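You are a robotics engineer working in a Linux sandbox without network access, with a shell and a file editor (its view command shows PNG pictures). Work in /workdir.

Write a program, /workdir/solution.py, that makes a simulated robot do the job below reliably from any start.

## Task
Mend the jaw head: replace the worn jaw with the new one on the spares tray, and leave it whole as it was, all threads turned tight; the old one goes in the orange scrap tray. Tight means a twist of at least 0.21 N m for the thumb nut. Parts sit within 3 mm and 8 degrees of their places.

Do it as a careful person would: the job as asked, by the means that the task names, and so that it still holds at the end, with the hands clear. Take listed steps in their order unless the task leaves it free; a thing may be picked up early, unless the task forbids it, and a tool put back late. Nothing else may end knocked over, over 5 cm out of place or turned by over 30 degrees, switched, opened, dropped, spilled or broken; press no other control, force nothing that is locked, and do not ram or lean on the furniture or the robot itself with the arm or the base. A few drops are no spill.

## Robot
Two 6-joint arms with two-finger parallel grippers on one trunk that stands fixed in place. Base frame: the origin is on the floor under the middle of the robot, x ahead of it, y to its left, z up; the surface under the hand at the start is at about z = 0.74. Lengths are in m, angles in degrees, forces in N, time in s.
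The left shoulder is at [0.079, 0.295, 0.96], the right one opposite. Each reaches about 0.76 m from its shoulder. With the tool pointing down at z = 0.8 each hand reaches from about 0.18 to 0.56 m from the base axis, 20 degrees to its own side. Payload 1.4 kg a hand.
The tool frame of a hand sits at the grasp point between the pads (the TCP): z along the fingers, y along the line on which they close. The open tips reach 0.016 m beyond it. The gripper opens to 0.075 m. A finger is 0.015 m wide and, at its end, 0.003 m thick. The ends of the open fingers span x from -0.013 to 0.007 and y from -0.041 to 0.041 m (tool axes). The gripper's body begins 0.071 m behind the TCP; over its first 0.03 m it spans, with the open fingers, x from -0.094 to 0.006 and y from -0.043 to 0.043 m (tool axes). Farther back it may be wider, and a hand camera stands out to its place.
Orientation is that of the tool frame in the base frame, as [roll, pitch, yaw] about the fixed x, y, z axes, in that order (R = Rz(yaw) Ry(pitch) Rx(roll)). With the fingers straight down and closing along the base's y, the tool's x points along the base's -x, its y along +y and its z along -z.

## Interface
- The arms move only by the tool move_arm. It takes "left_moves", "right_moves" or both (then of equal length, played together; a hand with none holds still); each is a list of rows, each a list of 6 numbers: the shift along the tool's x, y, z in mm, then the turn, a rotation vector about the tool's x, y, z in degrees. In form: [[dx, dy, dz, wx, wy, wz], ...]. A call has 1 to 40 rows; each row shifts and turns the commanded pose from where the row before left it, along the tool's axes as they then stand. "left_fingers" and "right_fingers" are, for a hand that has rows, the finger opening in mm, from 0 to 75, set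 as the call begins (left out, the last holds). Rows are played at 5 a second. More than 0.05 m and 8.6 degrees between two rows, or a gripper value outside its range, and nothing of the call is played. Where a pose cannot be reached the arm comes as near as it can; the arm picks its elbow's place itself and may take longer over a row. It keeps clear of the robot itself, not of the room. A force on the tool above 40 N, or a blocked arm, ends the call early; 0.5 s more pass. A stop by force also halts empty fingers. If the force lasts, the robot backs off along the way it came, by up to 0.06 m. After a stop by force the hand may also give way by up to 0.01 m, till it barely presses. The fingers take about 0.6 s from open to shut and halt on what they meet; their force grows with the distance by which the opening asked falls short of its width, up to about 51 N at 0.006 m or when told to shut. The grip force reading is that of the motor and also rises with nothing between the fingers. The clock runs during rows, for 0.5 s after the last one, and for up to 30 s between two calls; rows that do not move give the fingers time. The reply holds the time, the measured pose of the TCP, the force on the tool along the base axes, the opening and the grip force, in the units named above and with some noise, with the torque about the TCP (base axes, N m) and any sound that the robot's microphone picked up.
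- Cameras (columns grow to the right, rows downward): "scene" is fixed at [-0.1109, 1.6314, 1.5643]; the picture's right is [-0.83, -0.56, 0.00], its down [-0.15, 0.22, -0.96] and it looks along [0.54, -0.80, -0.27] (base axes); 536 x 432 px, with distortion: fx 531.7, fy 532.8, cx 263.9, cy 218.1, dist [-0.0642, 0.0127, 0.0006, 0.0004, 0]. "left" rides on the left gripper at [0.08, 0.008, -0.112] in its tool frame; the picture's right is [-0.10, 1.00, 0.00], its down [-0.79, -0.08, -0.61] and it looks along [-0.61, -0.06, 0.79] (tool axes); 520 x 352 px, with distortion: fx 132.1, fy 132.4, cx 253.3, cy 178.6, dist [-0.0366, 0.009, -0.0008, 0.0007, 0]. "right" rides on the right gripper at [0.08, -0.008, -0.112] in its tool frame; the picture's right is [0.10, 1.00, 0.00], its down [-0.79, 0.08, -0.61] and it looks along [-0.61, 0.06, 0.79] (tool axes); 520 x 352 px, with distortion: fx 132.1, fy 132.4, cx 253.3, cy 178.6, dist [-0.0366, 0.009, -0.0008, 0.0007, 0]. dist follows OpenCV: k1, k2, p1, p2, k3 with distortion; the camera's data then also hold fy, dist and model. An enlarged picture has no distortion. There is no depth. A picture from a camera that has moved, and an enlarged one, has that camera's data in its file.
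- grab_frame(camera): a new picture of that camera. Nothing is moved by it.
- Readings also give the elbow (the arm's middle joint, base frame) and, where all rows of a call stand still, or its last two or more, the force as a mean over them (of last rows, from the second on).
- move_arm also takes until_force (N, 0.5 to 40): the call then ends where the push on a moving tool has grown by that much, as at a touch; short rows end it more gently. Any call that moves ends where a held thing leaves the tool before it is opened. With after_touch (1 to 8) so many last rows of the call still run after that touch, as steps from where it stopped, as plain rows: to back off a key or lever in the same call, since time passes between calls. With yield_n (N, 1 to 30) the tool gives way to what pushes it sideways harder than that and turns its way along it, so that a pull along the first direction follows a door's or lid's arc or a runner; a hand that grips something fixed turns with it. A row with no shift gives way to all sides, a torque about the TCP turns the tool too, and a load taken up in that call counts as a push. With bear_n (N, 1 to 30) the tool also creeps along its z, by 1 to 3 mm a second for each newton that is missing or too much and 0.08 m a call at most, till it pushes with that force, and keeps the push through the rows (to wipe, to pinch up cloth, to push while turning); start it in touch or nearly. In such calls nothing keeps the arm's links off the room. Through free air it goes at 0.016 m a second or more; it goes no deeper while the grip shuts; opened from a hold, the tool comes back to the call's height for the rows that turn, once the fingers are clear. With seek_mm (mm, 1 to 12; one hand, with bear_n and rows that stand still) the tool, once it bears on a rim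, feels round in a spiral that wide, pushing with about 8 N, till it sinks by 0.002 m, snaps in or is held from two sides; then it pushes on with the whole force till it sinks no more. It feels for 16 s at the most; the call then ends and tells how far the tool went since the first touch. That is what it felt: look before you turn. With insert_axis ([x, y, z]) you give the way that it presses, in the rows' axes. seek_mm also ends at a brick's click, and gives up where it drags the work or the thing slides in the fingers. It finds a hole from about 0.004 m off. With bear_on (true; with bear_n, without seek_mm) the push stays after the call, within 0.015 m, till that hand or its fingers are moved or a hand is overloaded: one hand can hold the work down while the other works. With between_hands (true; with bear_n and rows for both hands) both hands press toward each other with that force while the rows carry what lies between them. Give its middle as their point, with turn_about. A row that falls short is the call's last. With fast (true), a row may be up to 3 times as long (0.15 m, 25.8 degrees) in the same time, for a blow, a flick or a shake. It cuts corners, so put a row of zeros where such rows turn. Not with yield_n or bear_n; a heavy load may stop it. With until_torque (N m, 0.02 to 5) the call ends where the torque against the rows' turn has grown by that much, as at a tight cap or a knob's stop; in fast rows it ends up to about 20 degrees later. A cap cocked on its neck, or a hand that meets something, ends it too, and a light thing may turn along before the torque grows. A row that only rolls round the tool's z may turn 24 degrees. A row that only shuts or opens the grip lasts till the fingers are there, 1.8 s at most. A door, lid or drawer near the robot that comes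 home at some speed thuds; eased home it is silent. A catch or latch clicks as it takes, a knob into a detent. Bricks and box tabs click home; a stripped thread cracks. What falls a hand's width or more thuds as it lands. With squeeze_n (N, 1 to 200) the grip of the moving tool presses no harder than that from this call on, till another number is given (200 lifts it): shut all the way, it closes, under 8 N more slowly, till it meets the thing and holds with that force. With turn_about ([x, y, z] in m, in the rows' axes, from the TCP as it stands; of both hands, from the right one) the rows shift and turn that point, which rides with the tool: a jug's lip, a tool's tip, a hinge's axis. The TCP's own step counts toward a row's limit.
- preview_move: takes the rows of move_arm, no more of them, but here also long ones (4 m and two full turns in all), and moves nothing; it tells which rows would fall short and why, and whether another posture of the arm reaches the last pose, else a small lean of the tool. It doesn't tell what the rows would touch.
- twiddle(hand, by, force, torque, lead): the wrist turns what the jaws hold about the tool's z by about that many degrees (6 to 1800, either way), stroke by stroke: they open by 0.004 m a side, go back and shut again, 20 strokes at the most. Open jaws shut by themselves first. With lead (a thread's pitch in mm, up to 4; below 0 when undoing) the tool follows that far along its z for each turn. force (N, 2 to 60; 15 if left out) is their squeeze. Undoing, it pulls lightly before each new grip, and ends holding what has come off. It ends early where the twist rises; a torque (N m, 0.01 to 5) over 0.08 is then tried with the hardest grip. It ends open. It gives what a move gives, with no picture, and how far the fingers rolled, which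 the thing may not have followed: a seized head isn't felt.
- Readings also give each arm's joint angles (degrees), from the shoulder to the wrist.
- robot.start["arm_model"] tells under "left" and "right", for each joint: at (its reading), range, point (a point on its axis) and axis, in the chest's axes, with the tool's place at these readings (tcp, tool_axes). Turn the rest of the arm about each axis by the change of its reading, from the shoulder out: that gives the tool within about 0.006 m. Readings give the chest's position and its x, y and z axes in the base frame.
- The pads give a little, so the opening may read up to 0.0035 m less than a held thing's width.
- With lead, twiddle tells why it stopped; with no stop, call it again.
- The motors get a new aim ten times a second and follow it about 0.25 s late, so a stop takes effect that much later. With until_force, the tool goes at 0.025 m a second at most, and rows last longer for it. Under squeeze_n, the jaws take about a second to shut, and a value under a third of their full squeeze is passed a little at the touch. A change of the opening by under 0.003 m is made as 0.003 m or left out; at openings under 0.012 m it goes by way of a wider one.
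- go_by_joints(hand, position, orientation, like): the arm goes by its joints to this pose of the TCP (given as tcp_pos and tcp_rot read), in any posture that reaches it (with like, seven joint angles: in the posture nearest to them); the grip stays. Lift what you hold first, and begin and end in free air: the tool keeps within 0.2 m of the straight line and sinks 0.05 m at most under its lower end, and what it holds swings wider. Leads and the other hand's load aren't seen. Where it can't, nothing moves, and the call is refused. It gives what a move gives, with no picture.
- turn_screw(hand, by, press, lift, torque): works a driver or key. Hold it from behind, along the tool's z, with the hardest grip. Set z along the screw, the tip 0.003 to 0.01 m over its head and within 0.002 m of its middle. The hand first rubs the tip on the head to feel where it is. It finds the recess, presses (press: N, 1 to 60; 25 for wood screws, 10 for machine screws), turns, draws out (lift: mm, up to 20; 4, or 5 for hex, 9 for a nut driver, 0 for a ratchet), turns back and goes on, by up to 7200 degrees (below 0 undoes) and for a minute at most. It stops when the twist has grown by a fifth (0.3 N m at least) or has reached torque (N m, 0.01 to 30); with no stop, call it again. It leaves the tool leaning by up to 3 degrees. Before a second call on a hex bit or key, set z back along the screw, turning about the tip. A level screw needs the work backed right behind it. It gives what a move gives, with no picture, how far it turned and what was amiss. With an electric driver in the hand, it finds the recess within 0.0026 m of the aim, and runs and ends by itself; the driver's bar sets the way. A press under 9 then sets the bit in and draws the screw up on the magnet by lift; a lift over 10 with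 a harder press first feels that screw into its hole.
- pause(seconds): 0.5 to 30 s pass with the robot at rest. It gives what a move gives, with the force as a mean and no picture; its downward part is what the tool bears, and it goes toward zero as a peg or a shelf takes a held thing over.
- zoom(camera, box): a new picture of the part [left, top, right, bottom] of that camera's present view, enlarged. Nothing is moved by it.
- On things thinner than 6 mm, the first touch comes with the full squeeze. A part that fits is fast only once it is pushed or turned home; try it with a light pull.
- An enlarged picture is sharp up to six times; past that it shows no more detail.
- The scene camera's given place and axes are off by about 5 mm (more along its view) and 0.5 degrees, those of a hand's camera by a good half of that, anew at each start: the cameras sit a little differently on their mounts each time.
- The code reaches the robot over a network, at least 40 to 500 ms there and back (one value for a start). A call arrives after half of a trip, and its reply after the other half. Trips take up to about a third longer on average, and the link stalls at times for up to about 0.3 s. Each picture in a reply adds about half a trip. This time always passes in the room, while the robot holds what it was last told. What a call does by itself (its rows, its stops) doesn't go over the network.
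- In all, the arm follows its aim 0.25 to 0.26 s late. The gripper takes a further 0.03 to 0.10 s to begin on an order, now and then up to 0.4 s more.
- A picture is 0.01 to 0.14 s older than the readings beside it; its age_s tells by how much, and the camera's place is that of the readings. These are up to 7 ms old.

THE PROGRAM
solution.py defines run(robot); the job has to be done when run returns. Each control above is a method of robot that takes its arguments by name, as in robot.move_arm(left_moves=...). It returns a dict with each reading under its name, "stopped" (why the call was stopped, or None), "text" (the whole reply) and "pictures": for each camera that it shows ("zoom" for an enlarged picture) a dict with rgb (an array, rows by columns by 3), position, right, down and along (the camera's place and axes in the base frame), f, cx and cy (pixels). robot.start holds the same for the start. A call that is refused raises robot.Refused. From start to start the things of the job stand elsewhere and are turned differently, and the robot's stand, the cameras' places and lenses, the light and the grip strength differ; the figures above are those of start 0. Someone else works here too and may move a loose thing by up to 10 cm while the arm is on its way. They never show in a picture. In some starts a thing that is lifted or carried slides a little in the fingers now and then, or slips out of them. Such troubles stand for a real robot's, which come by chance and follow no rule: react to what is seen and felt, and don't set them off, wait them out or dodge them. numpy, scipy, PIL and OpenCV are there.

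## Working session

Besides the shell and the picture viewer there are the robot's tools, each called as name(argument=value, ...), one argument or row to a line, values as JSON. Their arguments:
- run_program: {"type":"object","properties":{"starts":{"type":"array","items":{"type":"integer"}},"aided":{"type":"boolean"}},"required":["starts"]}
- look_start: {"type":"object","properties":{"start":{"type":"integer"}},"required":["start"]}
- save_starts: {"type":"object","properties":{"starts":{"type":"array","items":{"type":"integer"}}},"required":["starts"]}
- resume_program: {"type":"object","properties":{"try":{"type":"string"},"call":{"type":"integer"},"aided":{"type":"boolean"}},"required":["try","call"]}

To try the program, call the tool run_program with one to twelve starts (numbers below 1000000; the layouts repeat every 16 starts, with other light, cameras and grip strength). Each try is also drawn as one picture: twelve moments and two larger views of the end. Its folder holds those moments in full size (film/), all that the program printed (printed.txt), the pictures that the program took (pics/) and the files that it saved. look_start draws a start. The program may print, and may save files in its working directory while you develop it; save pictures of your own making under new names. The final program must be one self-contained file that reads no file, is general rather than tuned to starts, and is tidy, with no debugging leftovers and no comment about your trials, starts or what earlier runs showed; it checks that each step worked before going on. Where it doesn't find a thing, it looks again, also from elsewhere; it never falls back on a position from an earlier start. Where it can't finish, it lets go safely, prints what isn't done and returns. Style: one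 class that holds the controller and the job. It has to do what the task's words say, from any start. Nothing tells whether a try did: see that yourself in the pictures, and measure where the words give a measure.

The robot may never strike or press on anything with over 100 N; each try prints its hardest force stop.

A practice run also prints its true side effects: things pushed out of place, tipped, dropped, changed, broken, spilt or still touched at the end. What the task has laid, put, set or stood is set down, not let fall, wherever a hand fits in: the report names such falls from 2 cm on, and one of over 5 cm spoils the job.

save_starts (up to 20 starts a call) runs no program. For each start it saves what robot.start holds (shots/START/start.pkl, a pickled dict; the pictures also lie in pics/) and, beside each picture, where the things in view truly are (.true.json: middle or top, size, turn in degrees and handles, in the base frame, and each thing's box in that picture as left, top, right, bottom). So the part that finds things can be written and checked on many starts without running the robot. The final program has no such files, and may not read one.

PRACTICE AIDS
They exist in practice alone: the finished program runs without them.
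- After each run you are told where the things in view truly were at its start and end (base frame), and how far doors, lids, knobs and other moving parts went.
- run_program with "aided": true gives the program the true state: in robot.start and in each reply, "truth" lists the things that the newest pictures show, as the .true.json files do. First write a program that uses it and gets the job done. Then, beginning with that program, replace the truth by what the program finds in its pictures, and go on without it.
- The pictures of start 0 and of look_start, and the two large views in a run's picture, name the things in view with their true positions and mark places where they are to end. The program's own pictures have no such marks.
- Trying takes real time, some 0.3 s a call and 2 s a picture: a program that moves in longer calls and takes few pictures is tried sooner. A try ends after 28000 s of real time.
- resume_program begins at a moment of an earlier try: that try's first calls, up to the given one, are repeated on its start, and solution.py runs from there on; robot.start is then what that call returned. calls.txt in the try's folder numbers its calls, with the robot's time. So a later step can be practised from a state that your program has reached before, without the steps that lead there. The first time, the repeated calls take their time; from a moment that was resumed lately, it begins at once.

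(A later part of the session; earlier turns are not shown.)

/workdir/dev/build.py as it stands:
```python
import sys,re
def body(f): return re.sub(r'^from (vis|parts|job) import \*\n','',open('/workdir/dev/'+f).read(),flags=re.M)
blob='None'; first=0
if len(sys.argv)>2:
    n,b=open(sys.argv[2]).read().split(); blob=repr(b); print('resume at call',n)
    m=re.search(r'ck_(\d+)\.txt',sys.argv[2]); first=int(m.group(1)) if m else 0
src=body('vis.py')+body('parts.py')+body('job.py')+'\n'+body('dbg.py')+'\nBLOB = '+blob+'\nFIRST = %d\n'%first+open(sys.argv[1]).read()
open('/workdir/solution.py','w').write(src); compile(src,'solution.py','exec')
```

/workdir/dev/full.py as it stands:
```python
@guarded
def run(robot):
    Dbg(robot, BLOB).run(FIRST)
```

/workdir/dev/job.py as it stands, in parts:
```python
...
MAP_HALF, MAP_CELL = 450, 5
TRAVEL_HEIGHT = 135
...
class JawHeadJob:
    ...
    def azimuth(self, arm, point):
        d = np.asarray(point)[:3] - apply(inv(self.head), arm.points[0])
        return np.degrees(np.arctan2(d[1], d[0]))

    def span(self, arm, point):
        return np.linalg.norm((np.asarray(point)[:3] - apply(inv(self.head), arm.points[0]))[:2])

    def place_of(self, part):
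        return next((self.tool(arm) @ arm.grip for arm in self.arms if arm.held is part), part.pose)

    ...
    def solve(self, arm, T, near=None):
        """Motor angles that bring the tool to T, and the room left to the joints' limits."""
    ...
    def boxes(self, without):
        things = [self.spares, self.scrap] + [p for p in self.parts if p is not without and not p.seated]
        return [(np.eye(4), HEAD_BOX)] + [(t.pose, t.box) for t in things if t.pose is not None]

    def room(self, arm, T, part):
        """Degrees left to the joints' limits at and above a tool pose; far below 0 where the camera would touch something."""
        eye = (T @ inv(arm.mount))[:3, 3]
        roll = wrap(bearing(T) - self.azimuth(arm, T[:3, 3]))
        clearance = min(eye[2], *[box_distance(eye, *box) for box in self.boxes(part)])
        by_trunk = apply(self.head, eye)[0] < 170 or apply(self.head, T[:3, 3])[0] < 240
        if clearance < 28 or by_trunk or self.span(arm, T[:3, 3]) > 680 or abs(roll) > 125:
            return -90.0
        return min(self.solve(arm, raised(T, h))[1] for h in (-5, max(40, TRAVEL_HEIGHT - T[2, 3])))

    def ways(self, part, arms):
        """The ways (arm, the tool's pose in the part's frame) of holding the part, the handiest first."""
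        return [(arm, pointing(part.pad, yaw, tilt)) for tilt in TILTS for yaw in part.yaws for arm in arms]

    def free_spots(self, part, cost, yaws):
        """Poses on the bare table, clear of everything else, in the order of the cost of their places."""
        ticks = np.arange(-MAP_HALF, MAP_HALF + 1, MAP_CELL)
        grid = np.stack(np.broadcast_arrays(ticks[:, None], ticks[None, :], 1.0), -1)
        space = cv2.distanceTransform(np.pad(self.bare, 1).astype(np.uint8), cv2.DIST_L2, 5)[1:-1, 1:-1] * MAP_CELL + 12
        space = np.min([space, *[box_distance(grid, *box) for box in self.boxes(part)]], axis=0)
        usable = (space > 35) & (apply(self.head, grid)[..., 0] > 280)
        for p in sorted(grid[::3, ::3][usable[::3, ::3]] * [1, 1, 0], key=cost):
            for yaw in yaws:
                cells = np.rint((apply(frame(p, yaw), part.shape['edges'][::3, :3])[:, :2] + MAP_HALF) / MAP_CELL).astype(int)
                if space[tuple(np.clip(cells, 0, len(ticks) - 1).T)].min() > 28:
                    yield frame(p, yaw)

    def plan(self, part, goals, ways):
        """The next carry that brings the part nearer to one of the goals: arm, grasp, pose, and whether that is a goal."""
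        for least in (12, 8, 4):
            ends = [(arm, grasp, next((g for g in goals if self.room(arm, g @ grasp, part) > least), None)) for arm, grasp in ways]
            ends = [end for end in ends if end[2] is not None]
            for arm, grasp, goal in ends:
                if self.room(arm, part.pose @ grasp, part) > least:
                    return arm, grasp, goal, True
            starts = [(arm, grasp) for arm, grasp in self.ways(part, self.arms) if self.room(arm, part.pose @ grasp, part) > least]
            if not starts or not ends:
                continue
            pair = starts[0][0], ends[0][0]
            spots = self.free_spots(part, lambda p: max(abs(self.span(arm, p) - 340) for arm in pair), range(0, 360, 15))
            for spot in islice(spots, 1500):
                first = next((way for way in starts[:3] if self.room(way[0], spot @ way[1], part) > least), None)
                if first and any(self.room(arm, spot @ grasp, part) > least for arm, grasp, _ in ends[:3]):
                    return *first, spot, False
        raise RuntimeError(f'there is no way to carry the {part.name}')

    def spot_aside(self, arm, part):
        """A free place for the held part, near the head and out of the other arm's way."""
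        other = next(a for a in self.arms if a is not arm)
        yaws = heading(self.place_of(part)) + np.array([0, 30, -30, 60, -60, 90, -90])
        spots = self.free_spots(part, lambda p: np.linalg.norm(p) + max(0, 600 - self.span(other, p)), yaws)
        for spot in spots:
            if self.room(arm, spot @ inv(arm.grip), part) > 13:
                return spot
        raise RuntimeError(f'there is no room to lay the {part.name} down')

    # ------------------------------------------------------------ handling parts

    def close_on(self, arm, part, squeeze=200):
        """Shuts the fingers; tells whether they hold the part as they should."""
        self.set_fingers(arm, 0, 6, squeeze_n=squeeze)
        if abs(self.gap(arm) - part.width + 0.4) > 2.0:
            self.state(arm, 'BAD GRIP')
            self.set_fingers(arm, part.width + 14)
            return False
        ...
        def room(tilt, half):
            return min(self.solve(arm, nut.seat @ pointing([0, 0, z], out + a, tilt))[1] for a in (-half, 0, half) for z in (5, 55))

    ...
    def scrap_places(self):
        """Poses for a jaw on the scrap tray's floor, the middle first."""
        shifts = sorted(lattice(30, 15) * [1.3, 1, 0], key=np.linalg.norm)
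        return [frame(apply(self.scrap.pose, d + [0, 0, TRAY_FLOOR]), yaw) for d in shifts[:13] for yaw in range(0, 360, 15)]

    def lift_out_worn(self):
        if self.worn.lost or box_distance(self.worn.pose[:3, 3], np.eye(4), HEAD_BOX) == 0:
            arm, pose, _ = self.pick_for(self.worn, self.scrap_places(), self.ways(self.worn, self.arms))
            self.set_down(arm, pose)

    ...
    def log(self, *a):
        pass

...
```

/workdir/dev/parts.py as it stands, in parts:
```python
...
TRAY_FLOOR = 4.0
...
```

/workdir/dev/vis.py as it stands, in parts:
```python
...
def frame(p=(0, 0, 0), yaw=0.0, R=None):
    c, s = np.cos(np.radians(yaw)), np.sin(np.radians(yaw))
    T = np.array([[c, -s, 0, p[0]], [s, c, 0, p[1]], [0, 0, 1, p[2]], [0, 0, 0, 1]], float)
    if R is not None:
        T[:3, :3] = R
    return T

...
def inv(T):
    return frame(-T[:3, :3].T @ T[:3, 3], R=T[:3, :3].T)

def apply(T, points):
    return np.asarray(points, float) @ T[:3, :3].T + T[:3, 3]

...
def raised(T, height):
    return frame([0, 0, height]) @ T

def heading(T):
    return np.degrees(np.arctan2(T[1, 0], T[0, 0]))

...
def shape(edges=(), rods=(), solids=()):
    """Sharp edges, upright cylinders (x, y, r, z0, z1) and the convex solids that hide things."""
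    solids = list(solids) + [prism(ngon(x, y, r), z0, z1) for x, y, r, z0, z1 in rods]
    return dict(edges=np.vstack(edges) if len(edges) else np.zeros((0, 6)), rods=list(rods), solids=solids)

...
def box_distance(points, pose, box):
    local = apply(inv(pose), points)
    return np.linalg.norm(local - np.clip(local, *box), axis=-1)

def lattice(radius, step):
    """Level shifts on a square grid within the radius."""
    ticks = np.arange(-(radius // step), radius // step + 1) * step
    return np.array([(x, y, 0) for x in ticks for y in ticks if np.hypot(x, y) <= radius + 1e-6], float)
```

View /tmp/s.png

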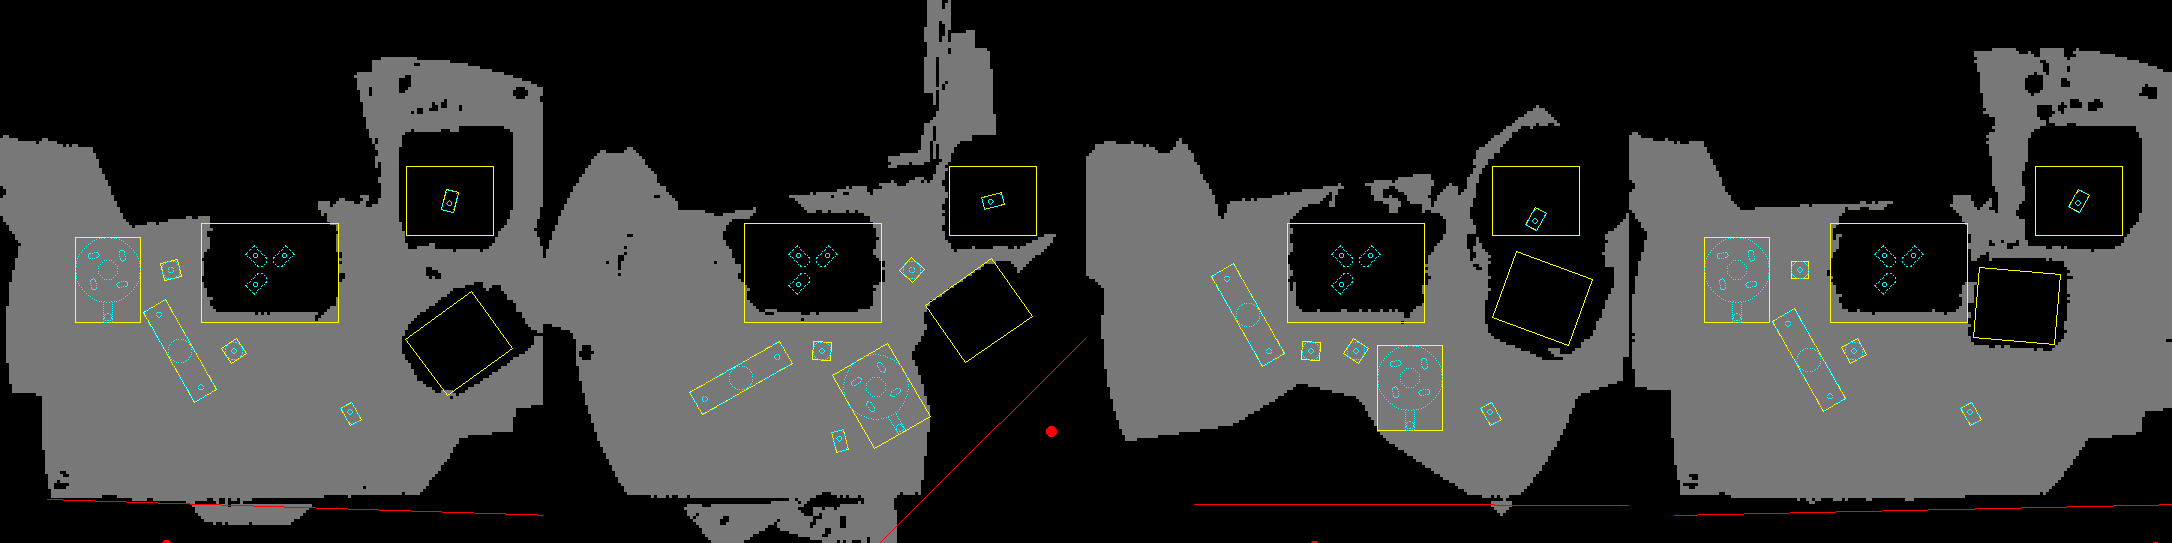

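```bash
cd /workdir; cat > dev/ed.py <<'E'
class Ed:
    def __init__(s,f): s.f='/workdir/dev/'+f; s.t=open(s.f).read()
    def rep(s,a,b):
        assert s.t.count(a)==1,(s.t.count(a),a)
        s.t=s.t.replace(a,b)
    def between(s,a,b,new):
        i=s.t.index(a); k=s.t.index(b,i); s.t=s.t[:i]+new+s.t[k:]
    def __enter__(s): return s
    def __exit__(s,e,*a):
        if e is None: open(s.f,'w').write(s.t)
E
python3 - <<'E'
import sys; sys.path.insert(0,'dev')
from ed import Ed
with Ed('job.py') as e:
    e.rep('''        return min(self.solve(arm, raised(T, h))[1] for h in (-5, max(40, TRAVEL_HEIGHT - T[2, 3])))
''','''        room = min(self.solve(arm, raised(T, -5))[1], 7 if T[2, 2] > -0.77 else 90)
        return room if room < 0 else min(room, self.solve(arm, raised(T, max(40, TRAVEL_HEIGHT - T[2, 3])))[1])
''')
    e.rep('''"""Degrees left to the joints' limits at and above a tool pose; far below 0 where the camera would touch something."""''',
'''"""Degrees left to the joints' limits at and above a tool pose.

        It is far below 0 where the hand would touch something, and small where the tool lies very flat."""''')
    e.between('    def free_spots','    # ------------------------------------------------------------ handling parts','''    def free_spots(self, part, cost, yaws):
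        """Poses on the bare table that keep clear of everything else, place by place in the order of their cost."""
        ticks = np.arange(-MAP_HALF, MAP_HALF + 1, MAP_CELL)
        grid = np.stack(np.broadcast_arrays(ticks[:, None], ticks[None, :], 0.0), -1)
        space = cv2.distanceTransform(np.pad(self.bare, 1).astype(np.uint8), cv2.DIST_L2, 5)[1:-1, 1:-1] * MAP_CELL + 12
        space = np.min([space, *[box_distance(grid, *box) for box in self.boxes(part)]], axis=0)
        usable = (space > 35) & (apply(self.head, grid)[..., 0] > 280)

        def clear(pose, margin):
            cells = np.rint((apply(pose, part.shape['edges'][::3, :3])[:, :2] + MAP_HALF) / MAP_CELL).astype(int)
            return space[tuple(np.clip(cells, 0, len(ticks) - 1).T)].min() > margin

        choices = [(cost(p) + extra, margin, p) for p in grid[::3, ::3][usable[::3, ::3]] for margin, extra in ((42, 0), (28, 70))]
        for _, margin, p in sorted(choices, key=lambda c: c[0]):
            poses = [frame(p, yaw) for yaw in yaws if clear(frame(p, yaw), margin)]
            if poses:
                yield poses

    def plan(self, part, goals, ways):
        """The next carry that brings the part nearer to one of the goals: arm, grasp, pose, and whether that is a goal."""
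        for least in (12, 8, 4):
            ends = []
            for arm, grasp in ways:
                goal = next((g for g in goals if self.room(arm, g @ grasp, part) > least), None)
                if goal is not None and self.room(arm, part.pose @ grasp, part) > least:
                    return arm, grasp, goal, True
                ends += [(arm, grasp)] * (goal is not None)
            starts = [(arm, grasp) for arm, grasp in self.ways(part, self.arms) if self.room(arm, part.pose @ grasp, part) > least]
            if not starts or not ends:
                continue
            (first, grasp), (second, regrasp) = starts[0], ends[0]
            spots = self.free_spots(part, lambda p: max(abs(self.span(arm, p) - 340) for arm in (first, second)), range(0, 360, 15))
            for poses in islice(spots, 40):
                rooms = [min(self.room(first, T @ grasp, part), self.room(second, T @ regrasp, part)) for T in poses]
                if max(rooms) > least:
                    return first, grasp, poses[int(np.argmax(rooms))], False
        raise RuntimeError(f'there is no way to carry the {part.name}')

    def spot_aside(self, arm, part):
        """A free place for the held part, near the head and out of the other arm's way."""
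        other = next(a for a in self.arms if a is not arm)
        yaws = heading(self.place_of(part)) + np.array([0, 30, -30, 60, -60, 90, -90])
        for poses in self.free_spots(part, lambda p: np.linalg.norm(p) + max(0, 600 - self.span(other, p)), yaws):
            for pose in poses:
                if self.room(arm, pose @ inv(arm.grip), part) > 16:
                    return pose
        raise RuntimeError(f'there is no room to lay the {part.name} down')

''')
    e.between('''        shifts = sorted(lattice(30, 15)''','''    def lift_out_worn''','''        middle = self.scrap.pose[:3, 3]
        out = self.azimuth(min(self.arms, key=lambda arm: self.span(arm, middle)), middle)
        shifts = sorted(lattice(1.5, 1) * [32, 22, 0], key=np.linalg.norm)
        return [frame(apply(self.scrap.pose, d + [0, 0, TRAY_FLOOR]), out + a + b) for d in shifts for a in (0, 25, -25) for b in (0, 180)]

''')
E
python3 dev/plansim.py runs/012_start{1,3,4,14}/ck_trays.txt | grep -v "^funnel\|^cam"; df -h /workdir | tail -1; du -sh runs; python3 dev/build.py dev/full.py
```

```text
== runs/012_start1/ck_trays.txt
20 60
   aside [-150.   75.   32.] base [372. 212.] 0.0
10 85
   aside [  0. 180.  12.] base [519. 322.] 0.0
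   aside [-165.  165.  -60.] base [354. 302.] 0.0
   aside [  0. 300.   0.] base [515. 442.] 0.1
jaw 3 right yaw 180 tilt 36 to [ 115. -300. -168.] base [ 648. -154.] True room 42 45 t 1.1
new jaw right yaw 0 tilt 20 to [-240. -135.   90.] base [289.  -0.] False room 53 48 t 0.3
new jaw left yaw 180 tilt 20 to [ -21.  -21. -135.] base [504. 120.] True room 49 23 t 0.0
jaw 3 right yaw 180 tilt 36 to [ 115. -300. -168.] base [ 648. -154.] True room 45 45 t 1.1
== runs/012_start3/ck_trays.txt
10 85
   aside [  15. -180.  135.] base [ 414. -348.] 0.0
25 55
   aside [-150.  -15.   85.] base [ 414. -114.] 0.2
   aside [-225.  -60.   30.] base [329. -93.] 1.8
   aside [-165.  180.   30.] base [541.  34.] 0.6
jaw 3 right yaw 180 tilt 20 to [ 115. -300. -166.] base [ 400. -503.] True room 46 53 t 0.0
new jaw right yaw 0 tilt 12 to [-135.  -75.  150.] base [ 382. -167.] False room 28 34 t 0.1
new jaw right yaw 180 tilt 20 to [ -21.  -21. -135.] base [ 501. -210.] True room 17 46 t 0.0
jaw 3 right yaw 180 tilt 20 to [ 115. -300. -166.] base [ 400. -503.] True room 53 53 t 0.0
== runs/012_start4/ck_trays.txt
15 72
   aside [-150.    0.   55.] base [372. 231.] 0.0
10 85
   aside [  0. 180.  25.] base [521. 411.] 0.0
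   aside [-120.  210.  -30.] base [401. 441.] 0.0
   aside [-195. -105.   90.] base [327. 126.] 0.1
jaw 3 left yaw 180 tilt 20 to [-240. -255. -150.] base [282. -24.] False room 34 28 t 2.4
new jaw right yaw 0 tilt 20 to [-210. -315.   45.] base [312. -84.] False room 34 45 t 0.1
new jaw left yaw 180 tilt 20 to [ -21.  -21. -135.] base [501. 210.] True room 22 34 t 0.0
jaw 3 right yaw 180 tilt 28 to [  93. -332. -158.] base [ 615. -101.] True room 43 25 t 1.1
== runs/012_start14/ck_trays.txt
25 55
   aside [-150.   90.   28.] base [383. 211.] 0.0
15 72
   aside [  0. 180.  -0.] base [535. 298.] 0.0
   aside [-150.  180.   90.] base [385. 301.] 0.0
   aside [  0. 300.   0.] base [537. 418.] 0.1
jaw 3 right yaw 180 tilt 36 to [ 115. -300. -168.] base [ 640. -185.] True room 50 54 t 1.1
new jaw right yaw 0 tilt 20 to [-240. -120.   90.] base [289.   3.] False room 40 49 t 0.2
new jaw left yaw 180 tilt 20 to [ -21.  -21. -135.] base [509.  97.] True room 48 20 t 0.0
jaw 3 right yaw 180 tilt 28 to [ 115. -300. -168.] base [ 640. -185.] True room 22 22 t 0.7
/dev/vda        252G  2.3G   79G   3% /
673M	runs
```

View /tmp/s.png

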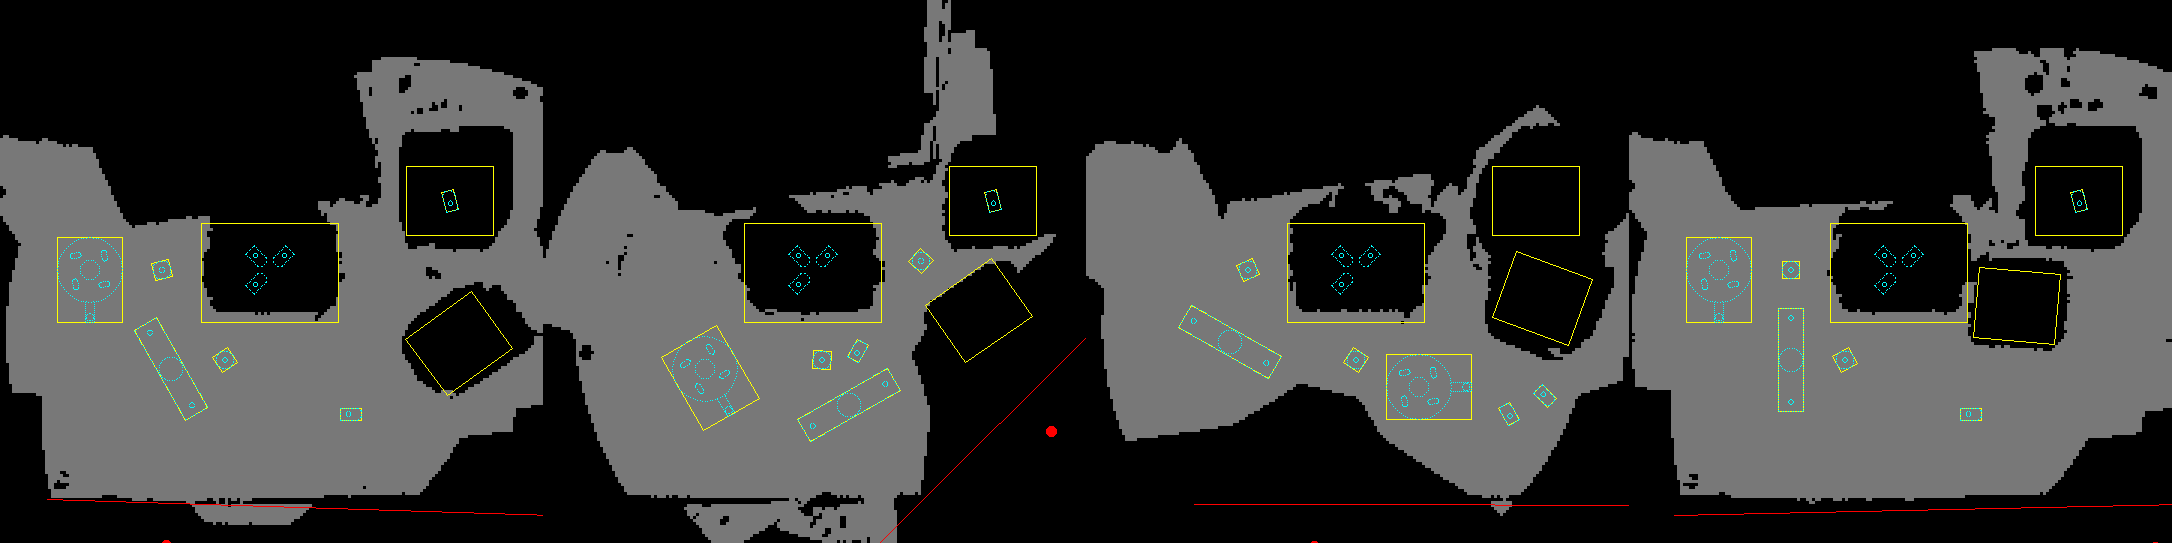

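run_program(
  starts=[0,1,3,4],
)

```text
start 0: the program ran to its end; ended at 1870 s after 739 calls; force stops 0; side effects: none; picture: runs/013_start0/film.png
truly, at the start (base frame, m): jaw middle [0.504, 0.201, 0.781], turned 135.0 degrees; jaw middle [0.466, -0.165, 0.765], turned -14.0 degrees; cam ring middle [0.508, 0.18, 0.812], turned -90.0 degrees; funnel bridge middle [0.525, 0.18, 0.82], turned -90.0 degrees; thumb nut middle [0.525, 0.25, 0.82], turned -90.0 degrees; thumb nut middle [0.525, 0.11, 0.82], turned -90.0 degrees; orange scrap tray top [0.64, -0.12, 0.744], turned -90.0 degrees; spares tray middle [0.47, -0.166, 0.748], turned -104.0 degrees
truly, at the end (base frame, m): jaw middle [0.546, 0.159, 0.781], turned -45.0 degrees; jaw middle [0.504, 0.201, 0.781], turned 135.0 degrees; jaw middle [0.504, 0.158, 0.781], turned -136.0 degrees; cam ring middle [0.508, 0.18, 0.812], turned -90.0 degrees; funnel bridge middle [0.525, 0.181, 0.82], turned -90.0 degrees; thumb nut middle [0.525, 0.25, 0.82], turned -60.0 degrees; thumb nut middle [0.525, 0.11, 0.82], turned 105.0 degrees; worn jaw middle [0.642, -0.121, 0.765], turned -162.0 degrees; orange scrap tray top [0.64, -0.12, 0.744], turned -90.0 degrees; spares tray middle [0.47, -0.166, 0.748], turned -104.0 degrees
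The jaw head is mended.

start 1: the program ran to its end; ended at 1101 s after 419 calls; force stops 0; side effects: none; picture: runs/013_start1/film.png
truly, at the start (base frame, m): jaw middle [0.504, 0.151, 0.781], turned 135.0 degrees; jaw middle [0.41, -0.182, 0.765], turned 36.0 degrees; cam ring middle [0.508, 0.13, 0.812], turned -90.0 degrees; funnel bridge middle [0.525, 0.13, 0.82], turned -90.0 degrees; thumb nut middle [0.525, 0.2, 0.82], turned -90.0 degrees; thumb nut middle [0.525, 0.06, 0.82], turned -90.0 degrees; worn jaw middle [0.504, 0.109, 0.781], turned -135.0 degrees; orange scrap tray top [0.64, -0.17, 0.744], turned -90.0 degrees; spares tray middle [0.413, -0.18, 0.748], turned -54.0 degrees
truly, at the end (base frame, m): jaw middle [0.546, 0.109, 0.781], turned -45.0 degrees; jaw middle [0.546, 0.151, 0.781], turned 45.0 degrees; jaw middle [0.504, 0.151, 0.781], turned 135.0 degrees; jaw middle [0.41, -0.182, 0.765], turned 36.0 degrees; cam ring middle [0.321, 0.233, 0.765], turned -88.0 degrees; funnel bridge middle [0.482, 0.324, 0.755], turned -180.0 degrees; thumb nut middle [0.349, 0.208, 0.748], turned -50.0 degrees; thumb nut middle [0.439, 0.169, 0.747], turned -62.0 degrees; worn jaw middle [0.503, 0.108, 0.781], turned -135.0 degrees; orange scrap tray top [0.64, -0.17, 0.744], turned -90.0 degrees; spares tray middle [0.413, -0.18, 0.748], turned -54.0 degrees
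Stopped: the cam ring was not found. Not done: take the cam ring off; tell which jaw is worn; take the worn jaw out; put the new jaw in; put the cam ring back; put the funnel bridge back; screw thumb nut 1 on; screw thumb nut 2 on; check that thumb nut 1 is still tight; put the worn jaw in the scrap tray; draw the hands clear.

start 3: the program ran to its end; ended at 1934 s after 801 calls; force stops 0; side effects: none; picture: runs/013_start3/film.png
truly, at the start (base frame, m): jaw middle [0.285, -0.349, 0.765], turned -10.0 degrees; cam ring middle [0.522, -0.196, 0.812], turned -135.0 degrees; funnel bridge middle [0.534, -0.209, 0.82], turned -135.0 degrees; thumb nut middle [0.583, -0.159, 0.82], turned -135.0 degrees; thumb nut middle [0.484, -0.258, 0.82], turned -135.0 degrees; worn jaw middle [0.504, -0.209, 0.781], turned 180.0 degrees; orange scrap tray top [0.403, -0.502, 0.744], turned -135.0 degrees; spares tray middle [0.289, -0.35, 0.748], turned -100.0 degrees; scrap tray middle [0.403, -0.502, 0.755], turned -135.0 degrees
truly, at the end (base frame, m): jaw middle [0.534, -0.239, 0.781], turned -90.0 degrees; jaw middle [0.534, -0.179, 0.781], turned 90.0 degrees; jaw middle [0.504, -0.208, 0.781], turned -179.0 degrees; cam ring middle [0.522, -0.197, 0.812], turned -135.0 degrees; funnel bridge middle [0.535, -0.208, 0.82], turned -135.0 degrees; thumb nut middle [0.583, -0.159, 0.82], turned -106.0 degrees; thumb nut middle [0.484, -0.258, 0.82], turned -14.0 degrees; worn jaw middle [0.403, -0.502, 0.765], turned 149.0 degrees; orange scrap tray top [0.403, -0.502, 0.744], turned -135.0 degrees; spares tray middle [0.289, -0.35, 0.748], turned -100.0 degrees; scrap tray middle [0.403, -0.502, 0.755], turned -135.0 degrees;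 leaflet middle [0.711, -0.357, 0.873], turned -127.0 degrees
The jaw head is mended.

start 4: the program ran to its end; ended at 1498 s after 567 calls; force stops 0; side effects: none; picture: runs/013_start4/film.png
truly, at the start (base frame, m): jaw middle [0.504, 0.251, 0.781], turned 135.0 degrees; jaw middle [0.477, -0.076, 0.765], turned -21.0 degrees; cam ring middle [0.508, 0.23, 0.812], turned -90.0 degrees; funnel bridge middle [0.525, 0.23, 0.82], turned -90.0 degrees; thumb nut middle [0.525, 0.3, 0.82], turned -90.0 degrees; thumb nut middle [0.525, 0.16, 0.82], turned -90.0 degrees; worn jaw middle [0.504, 0.209, 0.781], turned -135.0 degrees; orange scrap tray top [0.64, -0.07, 0.744], turned -90.0 degrees; spares tray middle [0.481, -0.077, 0.748], turned -111.0 degrees; scrap tray middle [0.64, -0.07, 0.755], turned -90.0 degrees
truly, at the end (base frame, m): jaw middle [0.546, 0.209, 0.781], turned -45.0 degrees; jaw middle [0.504, 0.251, 0.781], turned 135.0 degrees; jaw middle [0.504, 0.209, 0.781], turned -136.0 degrees; cam ring middle [0.508, 0.23, 0.812], turned -89.0 degrees; funnel bridge middle [0.526, 0.23, 0.82], turned -90.0 degrees; thumb nut middle [0.526, 0.408, 0.747], turned -112.0 degrees; thumb nut middle [0.525, 0.16, 0.82], turned -25.0 degrees; worn jaw middle [0.509, 0.049, 0.761], turned -151.0 degrees; orange scrap tray top [0.64, -0.07, 0.744], turned -90.0 degrees; leaflet middle [0.776, 0.268, 0.873], turned -81.0 degrees; spares tray middle [0.481, -0.077, 0.748], turned -111.0 degrees; scrap tray middle [0.64, -0.07, 0.755], turned -90.0 degrees
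Stopped: the thumb nut 1 slipped out of the fingers. Not done: screw thumb nut 1 on; screw thumb nut 2 on; check that thumb nut 1 is still tight; put the worn jaw in the scrap tray; draw the hands clear.
```

```bash
cd /workdir
cat > dev/dig.sh <<'E'
#!/bin/bash
for r in "$@"; do echo "== $r"; grep -E "STEP|TROUBLE|NOTE|BAD|tighten|found|darkness|sits" $r/log.txt | sed -E 's/tool \[[^]]*\] lag \[[^]]*\]//; s/ +/ /g' | cut -c1-${W:-200}; done
E
chmod +x dev/dig.sh; W=260 dev/dig.sh runs/013_start0 runs/013_start3; grep -h CHECKPOINT runs/013_start{0,3}/log.txt | tail -1;  grep -c LAG runs/013*/log.txt
```

```text
== runs/013_start0
 0.0 STEP 0 find the head and the trays
 38.6 STEP 1 find the new jaw
 74.8 found new jaw 0.97 127 [ -58.25 -345.88 2.09 0.25 -0.46 -13.43]
 74.8 pic d018_found_new_jaw
 74.8 STEP 2 take thumb nut 1 off
 409.1 STEP 3 take thumb nut 2 off
 679.9 STEP 4 take the funnel bridge off
 716.7 STEP 5 take the cam ring off
 737.4 NOTE F [-2.0, -0.1, -0.5] T [-0.11, -0.01, -0.02] gap 14.2 50.6 left hand out of reach, approached as far as the arm can: row 14 (row 14: the arm can't take that pose from this posture; short by 0.01 m and 3.0 degrees)
 737.4 TROUBLE the left arm was stopped on its way
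 759.5 STEP 6 tell which jaw is worn
 766.4 darkness [-0.12 0.12 0.46 -0.22]
 772.7 darkness [-0.05 0.01 0.5 -0.01]
 772.7 STEP 7 take the worn jaw out
 805.2 NOTE F [1.1, 0.1, -2.1] T [0.01, 0.01, -0.03] gap 19.8 51.0 left hand out of reach, approached as far as the arm can: row 3 (row 3: the arm would meet the robot's body; short by 0.004 m and 0.0 degrees)
 805.2 TROUBLE the left arm was stopped on its way
 830.6 STEP 8 put the new jaw in
 855.9 NOTE F [1.1, 0.8, -0.4] T [-0.02, -0.04, -0.05] gap 0.0 39.5 heard: thud stopped in row 14 (right hand): the held thing left the tool; the commanded pose is now the measured one
 855.9 TROUBLE the new jaw slipped out of the fingers
 866.8 found new jaw 0.93 127 [-167.72 -258.63 -2.2 0.03 -0.42 53.73]
 866.8 pic d080_found_new_jaw
 925.2 sits [-0.42 0.3 0.78 -0.48 0.42 -0.85]
 933.6 sits [-0.42 0.14 0.43 0.25 0.71 -1.04]
 933.6 STEP 9 put the cam ring back
 992.0 sits [ 0.84 0.17 0.6 0.05 -0.42 0.19]
1000.4 sits [ 0.83 0.29 0.34 -0.1 -0.04 0.2 ]
1000.4 STEP 10 put the funnel bridge back
1059.9 sits [ 0.38 0.41 -0.04 0.24 -0.42 -0.18]
1068.3 sits [ 0.58 0.34 -0.26 0.23 -0.49 -0.14]
1068.3 STEP 11 screw thumb nut 1 on
1092.0 NOTE F [-1.1, 0.6, -0.9] T [-0.04, 0.02, -0.02] gap 0.0 39.7 stopped in row 4 (left hand): the held thing left the tool; the commanded pose is now the measured one
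1092.0 TROUBLE the thumb nut 1 slipped out of the fingers
1102.5 found thumb nut 1 0.89 71 [-186.95 -20.89 -5.2 -0.24 0.19 -16.43]
1102.5 pic d134_found_thumb_nut_1
1467.6 tighten thumb nut 1 height 68.76 idle [-0.02 0.02 0.02 0.02 0.01] twists [0.29 0.45]
1470.7 STEP 12 screw thumb nut 2 on
1766.3 tighten thumb nut 2 height 73.37 idle [ 0.01 0. -0.02 -0.02 0. ] twists [0.31 0.5 ]
1769.2 STEP 13 check that thumb nut 1 is still tight
1811.0 tighten thumb nut 1 height 68.91 idle [-0.01 0. 0.02 0.01 0. ] twists [0.16 0.19 0.2 0.1 0.24 0.29 0.36 0.37]
1814.1 STEP 14 put the worn jaw in the scrap tray
1866.4 STEP 15 draw the hands clear
== runs/013_start3
 0.0 STEP 0 find the head and the trays
 75.9 STEP 1 find the new jaw
 86.3 found new jaw 0.98 66 [ -76.8 -278.48 4.02 -0.46 -0.17 34.68]
 86.3 pic d021_found_new_jaw
 86.3 STEP 2 take thumb nut 1 off
 375.4 STEP 3 take thumb nut 2 off
 739.8 STEP 4 take the funnel bridge off
 779.5 STEP 5 take the cam ring off
 817.1 STEP 6 tell which jaw is worn
 824.7 darkness [-0.05 0.04 0.48 -0.04]
 831.1 darkness [-0.03 -0.06 0.33 0.03]
 831.1 STEP 7 take the worn jaw out
 868.7 STEP 8 put the new jaw in
 971.3 sits [ 0.28 0.08 0.81 -0.42 0.51 0.53]
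 980.0 sits [-0.11 0.17 0.44 -0.49 0.07 1.1 ]
 980.0 STEP 9 put the cam ring back
1022.7 sits [ 0.87 0.59 0.89 -0.13 -0.57 -0.39]
1031.2 sits [ 0.66 0.47 0.55 0.01 -0.02 -0.36]
1031.2 STEP 10 put the funnel bridge back
1076.9 sits [-0.1 0.66 0.14 0.19 -0.55 0.23]
1085.5 sits [-0.08 0.65 -0.19 0.14 -0.28 0.19]
1085.5 STEP 11 screw thumb nut 1 on
1426.6 tighten thumb nut 1 height 72.75 idle [ 0.05 -0.03 0.03 -0.02 0.02] twists [0.4 0.4]
1429.5 STEP 12 screw thumb nut 2 on
1884.8 tighten thumb nut 2 height 74.03 idle [ 0.03 -0.01 0. 0.04 -0.01] twists [0.26 0.3 0.23 0.15 0.34 0.4 ]
1887.8 STEP 13 check that thumb nut 1 is still tight
1924.6 tighten thumb nut 1 height 72.97 idle [0.03 0.01 0.04 0.01 0. ] twists [0.18 0.29 0.36 0.42]
1927.5 STEP 14 put the worn jaw in the scrap tray
1931.0 STEP 15 draw the hands clear
1933.6 CHECKPOINT 16 call 801 real 1278
runs/013_start0/log.txt:17
runs/013_start1/log.txt:13
runs/013_start3/log.txt:22
runs/013_start4/log.txt:8
```

```bash
cd /workdir; W=300 dev/dig.sh runs/013_start1 runs/013_start4
```

```text
== runs/013_start1
 0.0 STEP 0 find the head and the trays
 39.1 STEP 1 find the new jaw
 76.4 found new jaw 0.97 127 [-116.91 -312.51 2.01 -0.01 -0.69 35.96]
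 76.4 pic d018_found_new_jaw
 76.4 STEP 2 take thumb nut 1 off
 458.1 NOTE F [0.6, -1.3, -0.4] T [0.01, 0.0, 0.03] gap 0.0 5.9 stopped in row 8 (left hand): the held thing left the tool; the commanded pose is now the measured one
 458.1 TROUBLE the thumb nut 1 slipped out of the fingers
 469.4 found thumb nut 1 0.9 72 [-85.88 39.27 -4.24 -0.05 0.04 32.49]
 469.4 pic d053_found_thumb_nut_1
 469.4 STEP 3 take thumb nut 2 off
 743.8 NOTE F [-1.9, -0.1, 0.1] T [0.01, -0.04, 0.0] gap 0.0 12.8 heard: thud stopped in row 6 (left hand): the held thing left the tool; the commanded pose is now the measured one
 743.8 TROUBLE the thumb nut 2 slipped out of the fingers
 756.3 found thumb nut 2 0.71 68 [-13.87 104.06 9.61 -0.08 -0.02 79.18]
 756.3 pic d072_found_thumb_nut_2
 764.0 TROUBLE the thumb nut 2 is not where it was
 775.7 found thumb nut 2 0.67 57 [ 1.45 103.38 -7.45 0.05 0.16 -8.94]
 775.7 pic d075_found_thumb_nut_2
 775.7 found thumb nut 2 0.67 58 [ -3.43 103.9 -0.57 0.08 0.11 -1.93]
 775.7 pic d076_found_thumb_nut_2
 782.6 found thumb nut 2 0.72 50 [ 0.15 103.23 -5.29 -0.01 0.01 -1.93]
 782.6 pic d078_found_thumb_nut_2
 782.6 STEP 4 take the funnel bridge off
 825.8 STEP 5 take the cam ring off
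 862.6 TROUBLE the cam ring does not stand where it was set down
 876.7 found cam ring 0.66 279 [-186.53 104.64 10.02 -1.1 -0.85 2.5 ]
 876.7 pic d089_found_cam_ring
 876.7 found cam ring 0.68 279 [-186.46 104.65 9.66 -1.05 -1.08 2.53]
 876.7 pic d090_found_cam_ring
 889.2 found cam ring 0.6 286 [-186.01 104.23 8.91 -0.8 -0.52 3.95]
 889.2 pic d092_found_cam_ring
 889.2 found cam ring 0.58 284 [-186.39 103.95 10.11 -0.83 -0.54 4.15]
 889.2 pic d093_found_cam_ring
 902.8 found cam ring 0.54 278 [-187.46 105.67 10.66 -1.12 -0.64 1.8 ]
 902.8 pic d095_found_cam_ring
 902.8 found cam ring 0.45 285 [-186.94 105.23 9.2 0.57 -1.53 -177.2 ]
 902.8 pic d096_found_cam_ring
 915.5 found cam ring 0.63 286 [-187.24 105.35 10.17 -1.08 -1.21 2.52]
 915.5 pic d098_found_cam_ring
 915.5 found cam ring 0.63 286 [-187.27 105.32 10.34 -1.05 -1.16 2.49]
 915.5 pic d099_found_cam_ring
 915.5 TROUBLE the cam ring was not found
 933.4 found cam ring 0.66 279 [-186.17 104.38 9.33 -0.91 -1.01 2.56]
 933.4 pic d101_found_cam_ring
 933.4 found cam ring 0.65 279 [-186.17 104.41 9.35 -0.96 -0.86 2.57]
 933.4 pic d102_found_cam_ring
 946.6 found cam ring 0.6 282 [-187.07 103.7 11.28 -0.43 -0.59 4.31]
 946.6 pic d104_found_cam_ring
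 946.6 found cam ring 0.62 288 [-186.32 103.99 9.73 -0.76 -0.2 3.89]
 946.6 pic d105_found_cam_ring
 960.7 found cam ring 0.57 277 [-187.72 106.01 10.79 -0.98 -0.63 1.6 ]
 960.7 pic d107_found_cam_ring
 960.7 found cam ring 0.46 287 [-187.69 107.48 12.86 -0.56 0.12 93.34]
 960.7 pic d108_found_cam_ring
 973.0 found cam ring 0.66 290 [-187.51 105.22 9.23 -0.9 -1.01 2.47]
 973.0 pic d110_found_cam_ring
 973.0 found cam ring 0.65 290 [-187.55 105.21 9.27 -0.92 -0.92 2.41]
 973.0 pic d111_found_cam_ring
 973.0 TROUBLE the cam ring was not found
 990.5 found cam ring 0.67 280 [-186.92 104.6 9.9 -1.24 -1.04 2.44]
 990.5 pic d113_found_cam_ring
 990.5 found cam ring 0.65 279 [-186.86 104.54 9.36 -1.09 -1.1 2.48]
 990.5 pic d114_found_cam_ring
1003.8 found cam ring 0.58 284 [-186.18 103.76 10.57 -0.71 -0.78 4.14]
1003.8 pic d116_found_cam_ring
1003.8 found cam ring 0.59 288 [-185.79 103.93 9.49 -1.1 -0.62 3.94]
1003.8 pic d117_found_cam_ring
1017.7 found cam ring 0.55 281 [-187.33 106.57 10.94 -0.73 -0.52 2.92]
1017.7 pic d119_found_cam_ring
1017.7 found cam ring 0.58 277 [-187.63 106.12 10.75 -1.06 -0.48 1.85]
1017.7 pic d120_found_cam_ring
1031.0 found cam ring 0.62 290 [-187.49 105.05 9.94 -1.05 -1.18 2.56]
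1031.0 pic d122_found_cam_ring
1031.0 found cam ring 0.62 290 [-187.5 105.04 9.97 -1.1 -1.14 2.56]
1031.0 pic d123_found_cam_ring
1031.0 TROUBLE the cam ring was not found
1048.7 found cam ring 0.64 279 [-186.54 104.25 9.93 -0.99 -0.8 2.46]
1048.7 pic d125_found_cam_ring
1048.7 found cam ring 0.65 279 [-186.3 104.18 7.79 -0.81 -0.98 2.62]
1048.7 pic d126_found_cam_ring
1062.3 found cam ring 0.6 284 [-185.91 103.83 9.56 -0.6 -0.61 4.23]
1062.3 pic d128_found_cam_ring
1062.3 found cam ring 0.59 284 [-186.21 103.68 10.57 -0.65 -0.63 4.27]
1062.3 pic d129_found_cam_ring
1076.6 found cam ring 0.6 277 [-187.48 105.83 10.79 -1.06 -0.66 1.71]
1076.6 pic d131_found_cam_ring
1076.6 found cam ring 0.47 286 [-187.4 106.57 11.91 -0.98 0.22 93.17]
1076.6 pic d132_found_cam_ring
1089.5 found cam ring 0.63 290 [-187.21 104.8 10.26 -0.93 -1.08 2.49]
1089.5 pic d134_found_cam_ring
1089.5 found cam ring 0.64 290 [-187.25 104.83 10.28 -0.91 -1.08 2.58]
1089.5 pic d135_found_cam_ring
1089.5 TROUBLE the cam ring was not found
== runs/013_start4
 0.0 STEP 0 find the head and the trays
 39.4 STEP 1 find the new jaw
 48.8 found new jaw 0.98 127 [ -46.24 -310.71 5.72 -1.07 -0.48 -20.46]
 48.8 pic d012_found_new_jaw
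 48.8 STEP 2 take thumb nut 1 off
 362.1 STEP 3 take thumb nut 2 off
 639.9 STEP 4 take the funnel bridge off
 677.1 STEP 5 take the cam ring off
 714.0 STEP 6 tell which jaw is worn
 721.7 darkness [-0.08 0.08 0.2 -0.19]
 728.1 darkness [-0.01 0.01 0.2 -0.05]
 728.1 STEP 7 take the worn jaw out
 756.6 NOTE F [0.8, 1.8, -1.3] T [-0.11, 0.16, -0.06] gap 19.6 51.6 left hand out of reach, approached as far as the arm can: row 4 (row 4: the arm would meet the robot's body; short by 0.004 m and 0.0 degrees)
 756.6 TROUBLE the left arm was stopped on its way
 782.7 STEP 8 put the new jaw in
 921.2 sits [-0.05 0.61 0.9 -0.74 0.91 -0.62]
 930.0 sits [-0.64 -0.38 1.34 -0.2 0.7 -0.97]
 930.0 STEP 9 put the cam ring back
 978.0 sits [ 0.72 0.07 0.77 -0.09 -0.64 0.29]
 986.5 sits [ 0.65 0.14 0.24 -0.04 -0.19 0.22]
 986.5 STEP 10 put the funnel bridge back
1047.8 sits [ 1.01 0.28 -0.33 0.12 -0.72 -0.03]
1056.3 sits [ 0.86 0.22 -0.2 0.19 -0.23 0.11]
1056.3 STEP 11 screw thumb nut 1 on
1360.4 NOTE F [1.0, -1.6, -1.6] T [-0.05, -0.05, 0.0] gap 0.0 39.3 stopped in row 13 (left hand): the held thing left the tool; the commanded pose is now the measured one
1360.4 TROUBLE the thumb nut 1 slipped out of the fingers
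1404.6 NOTE F [0.9, -0.7, 0.0] T [-0.03, -0.03, -0.02] gap 0.0 39.3 stopped in row 11 (left hand): the held thing left the tool; the commanded pose is now the measured one
1404.6 TROUBLE the thumb nut 1 slipped out of the fingers
1434.1 NOTE F [-0.9, 0.4, -1.2] T [0.01, -0.05, 0.0] gap 0.0 4.2 stopped in row 14 (left hand): the held thing left the tool; the commanded pose is now the measured one
1434.1 TROUBLE the thumb nut 1 slipped out of the fingers
1463.1 NOTE F [1.7, -1.5, -1.1] T [-0.03, -0.02, 0.01] gap 0.0 36.9 stopped in row 13 (left hand): the held thing left the tool; the commanded pose is now the measured one
1463.1 TROUBLE the thumb nut 1 slipped out of the fingers
1492.2 NOTE F [-1.7, -1.0, -0.4] T [-0.02, -0.04, 0.02] gap 0.0 39.4 stopped in row 13 (left hand): the held thing left the tool; the commanded pose is now the measured one
1492.2 TROUBLE the thumb nut 1 slipped out of the fingers
```

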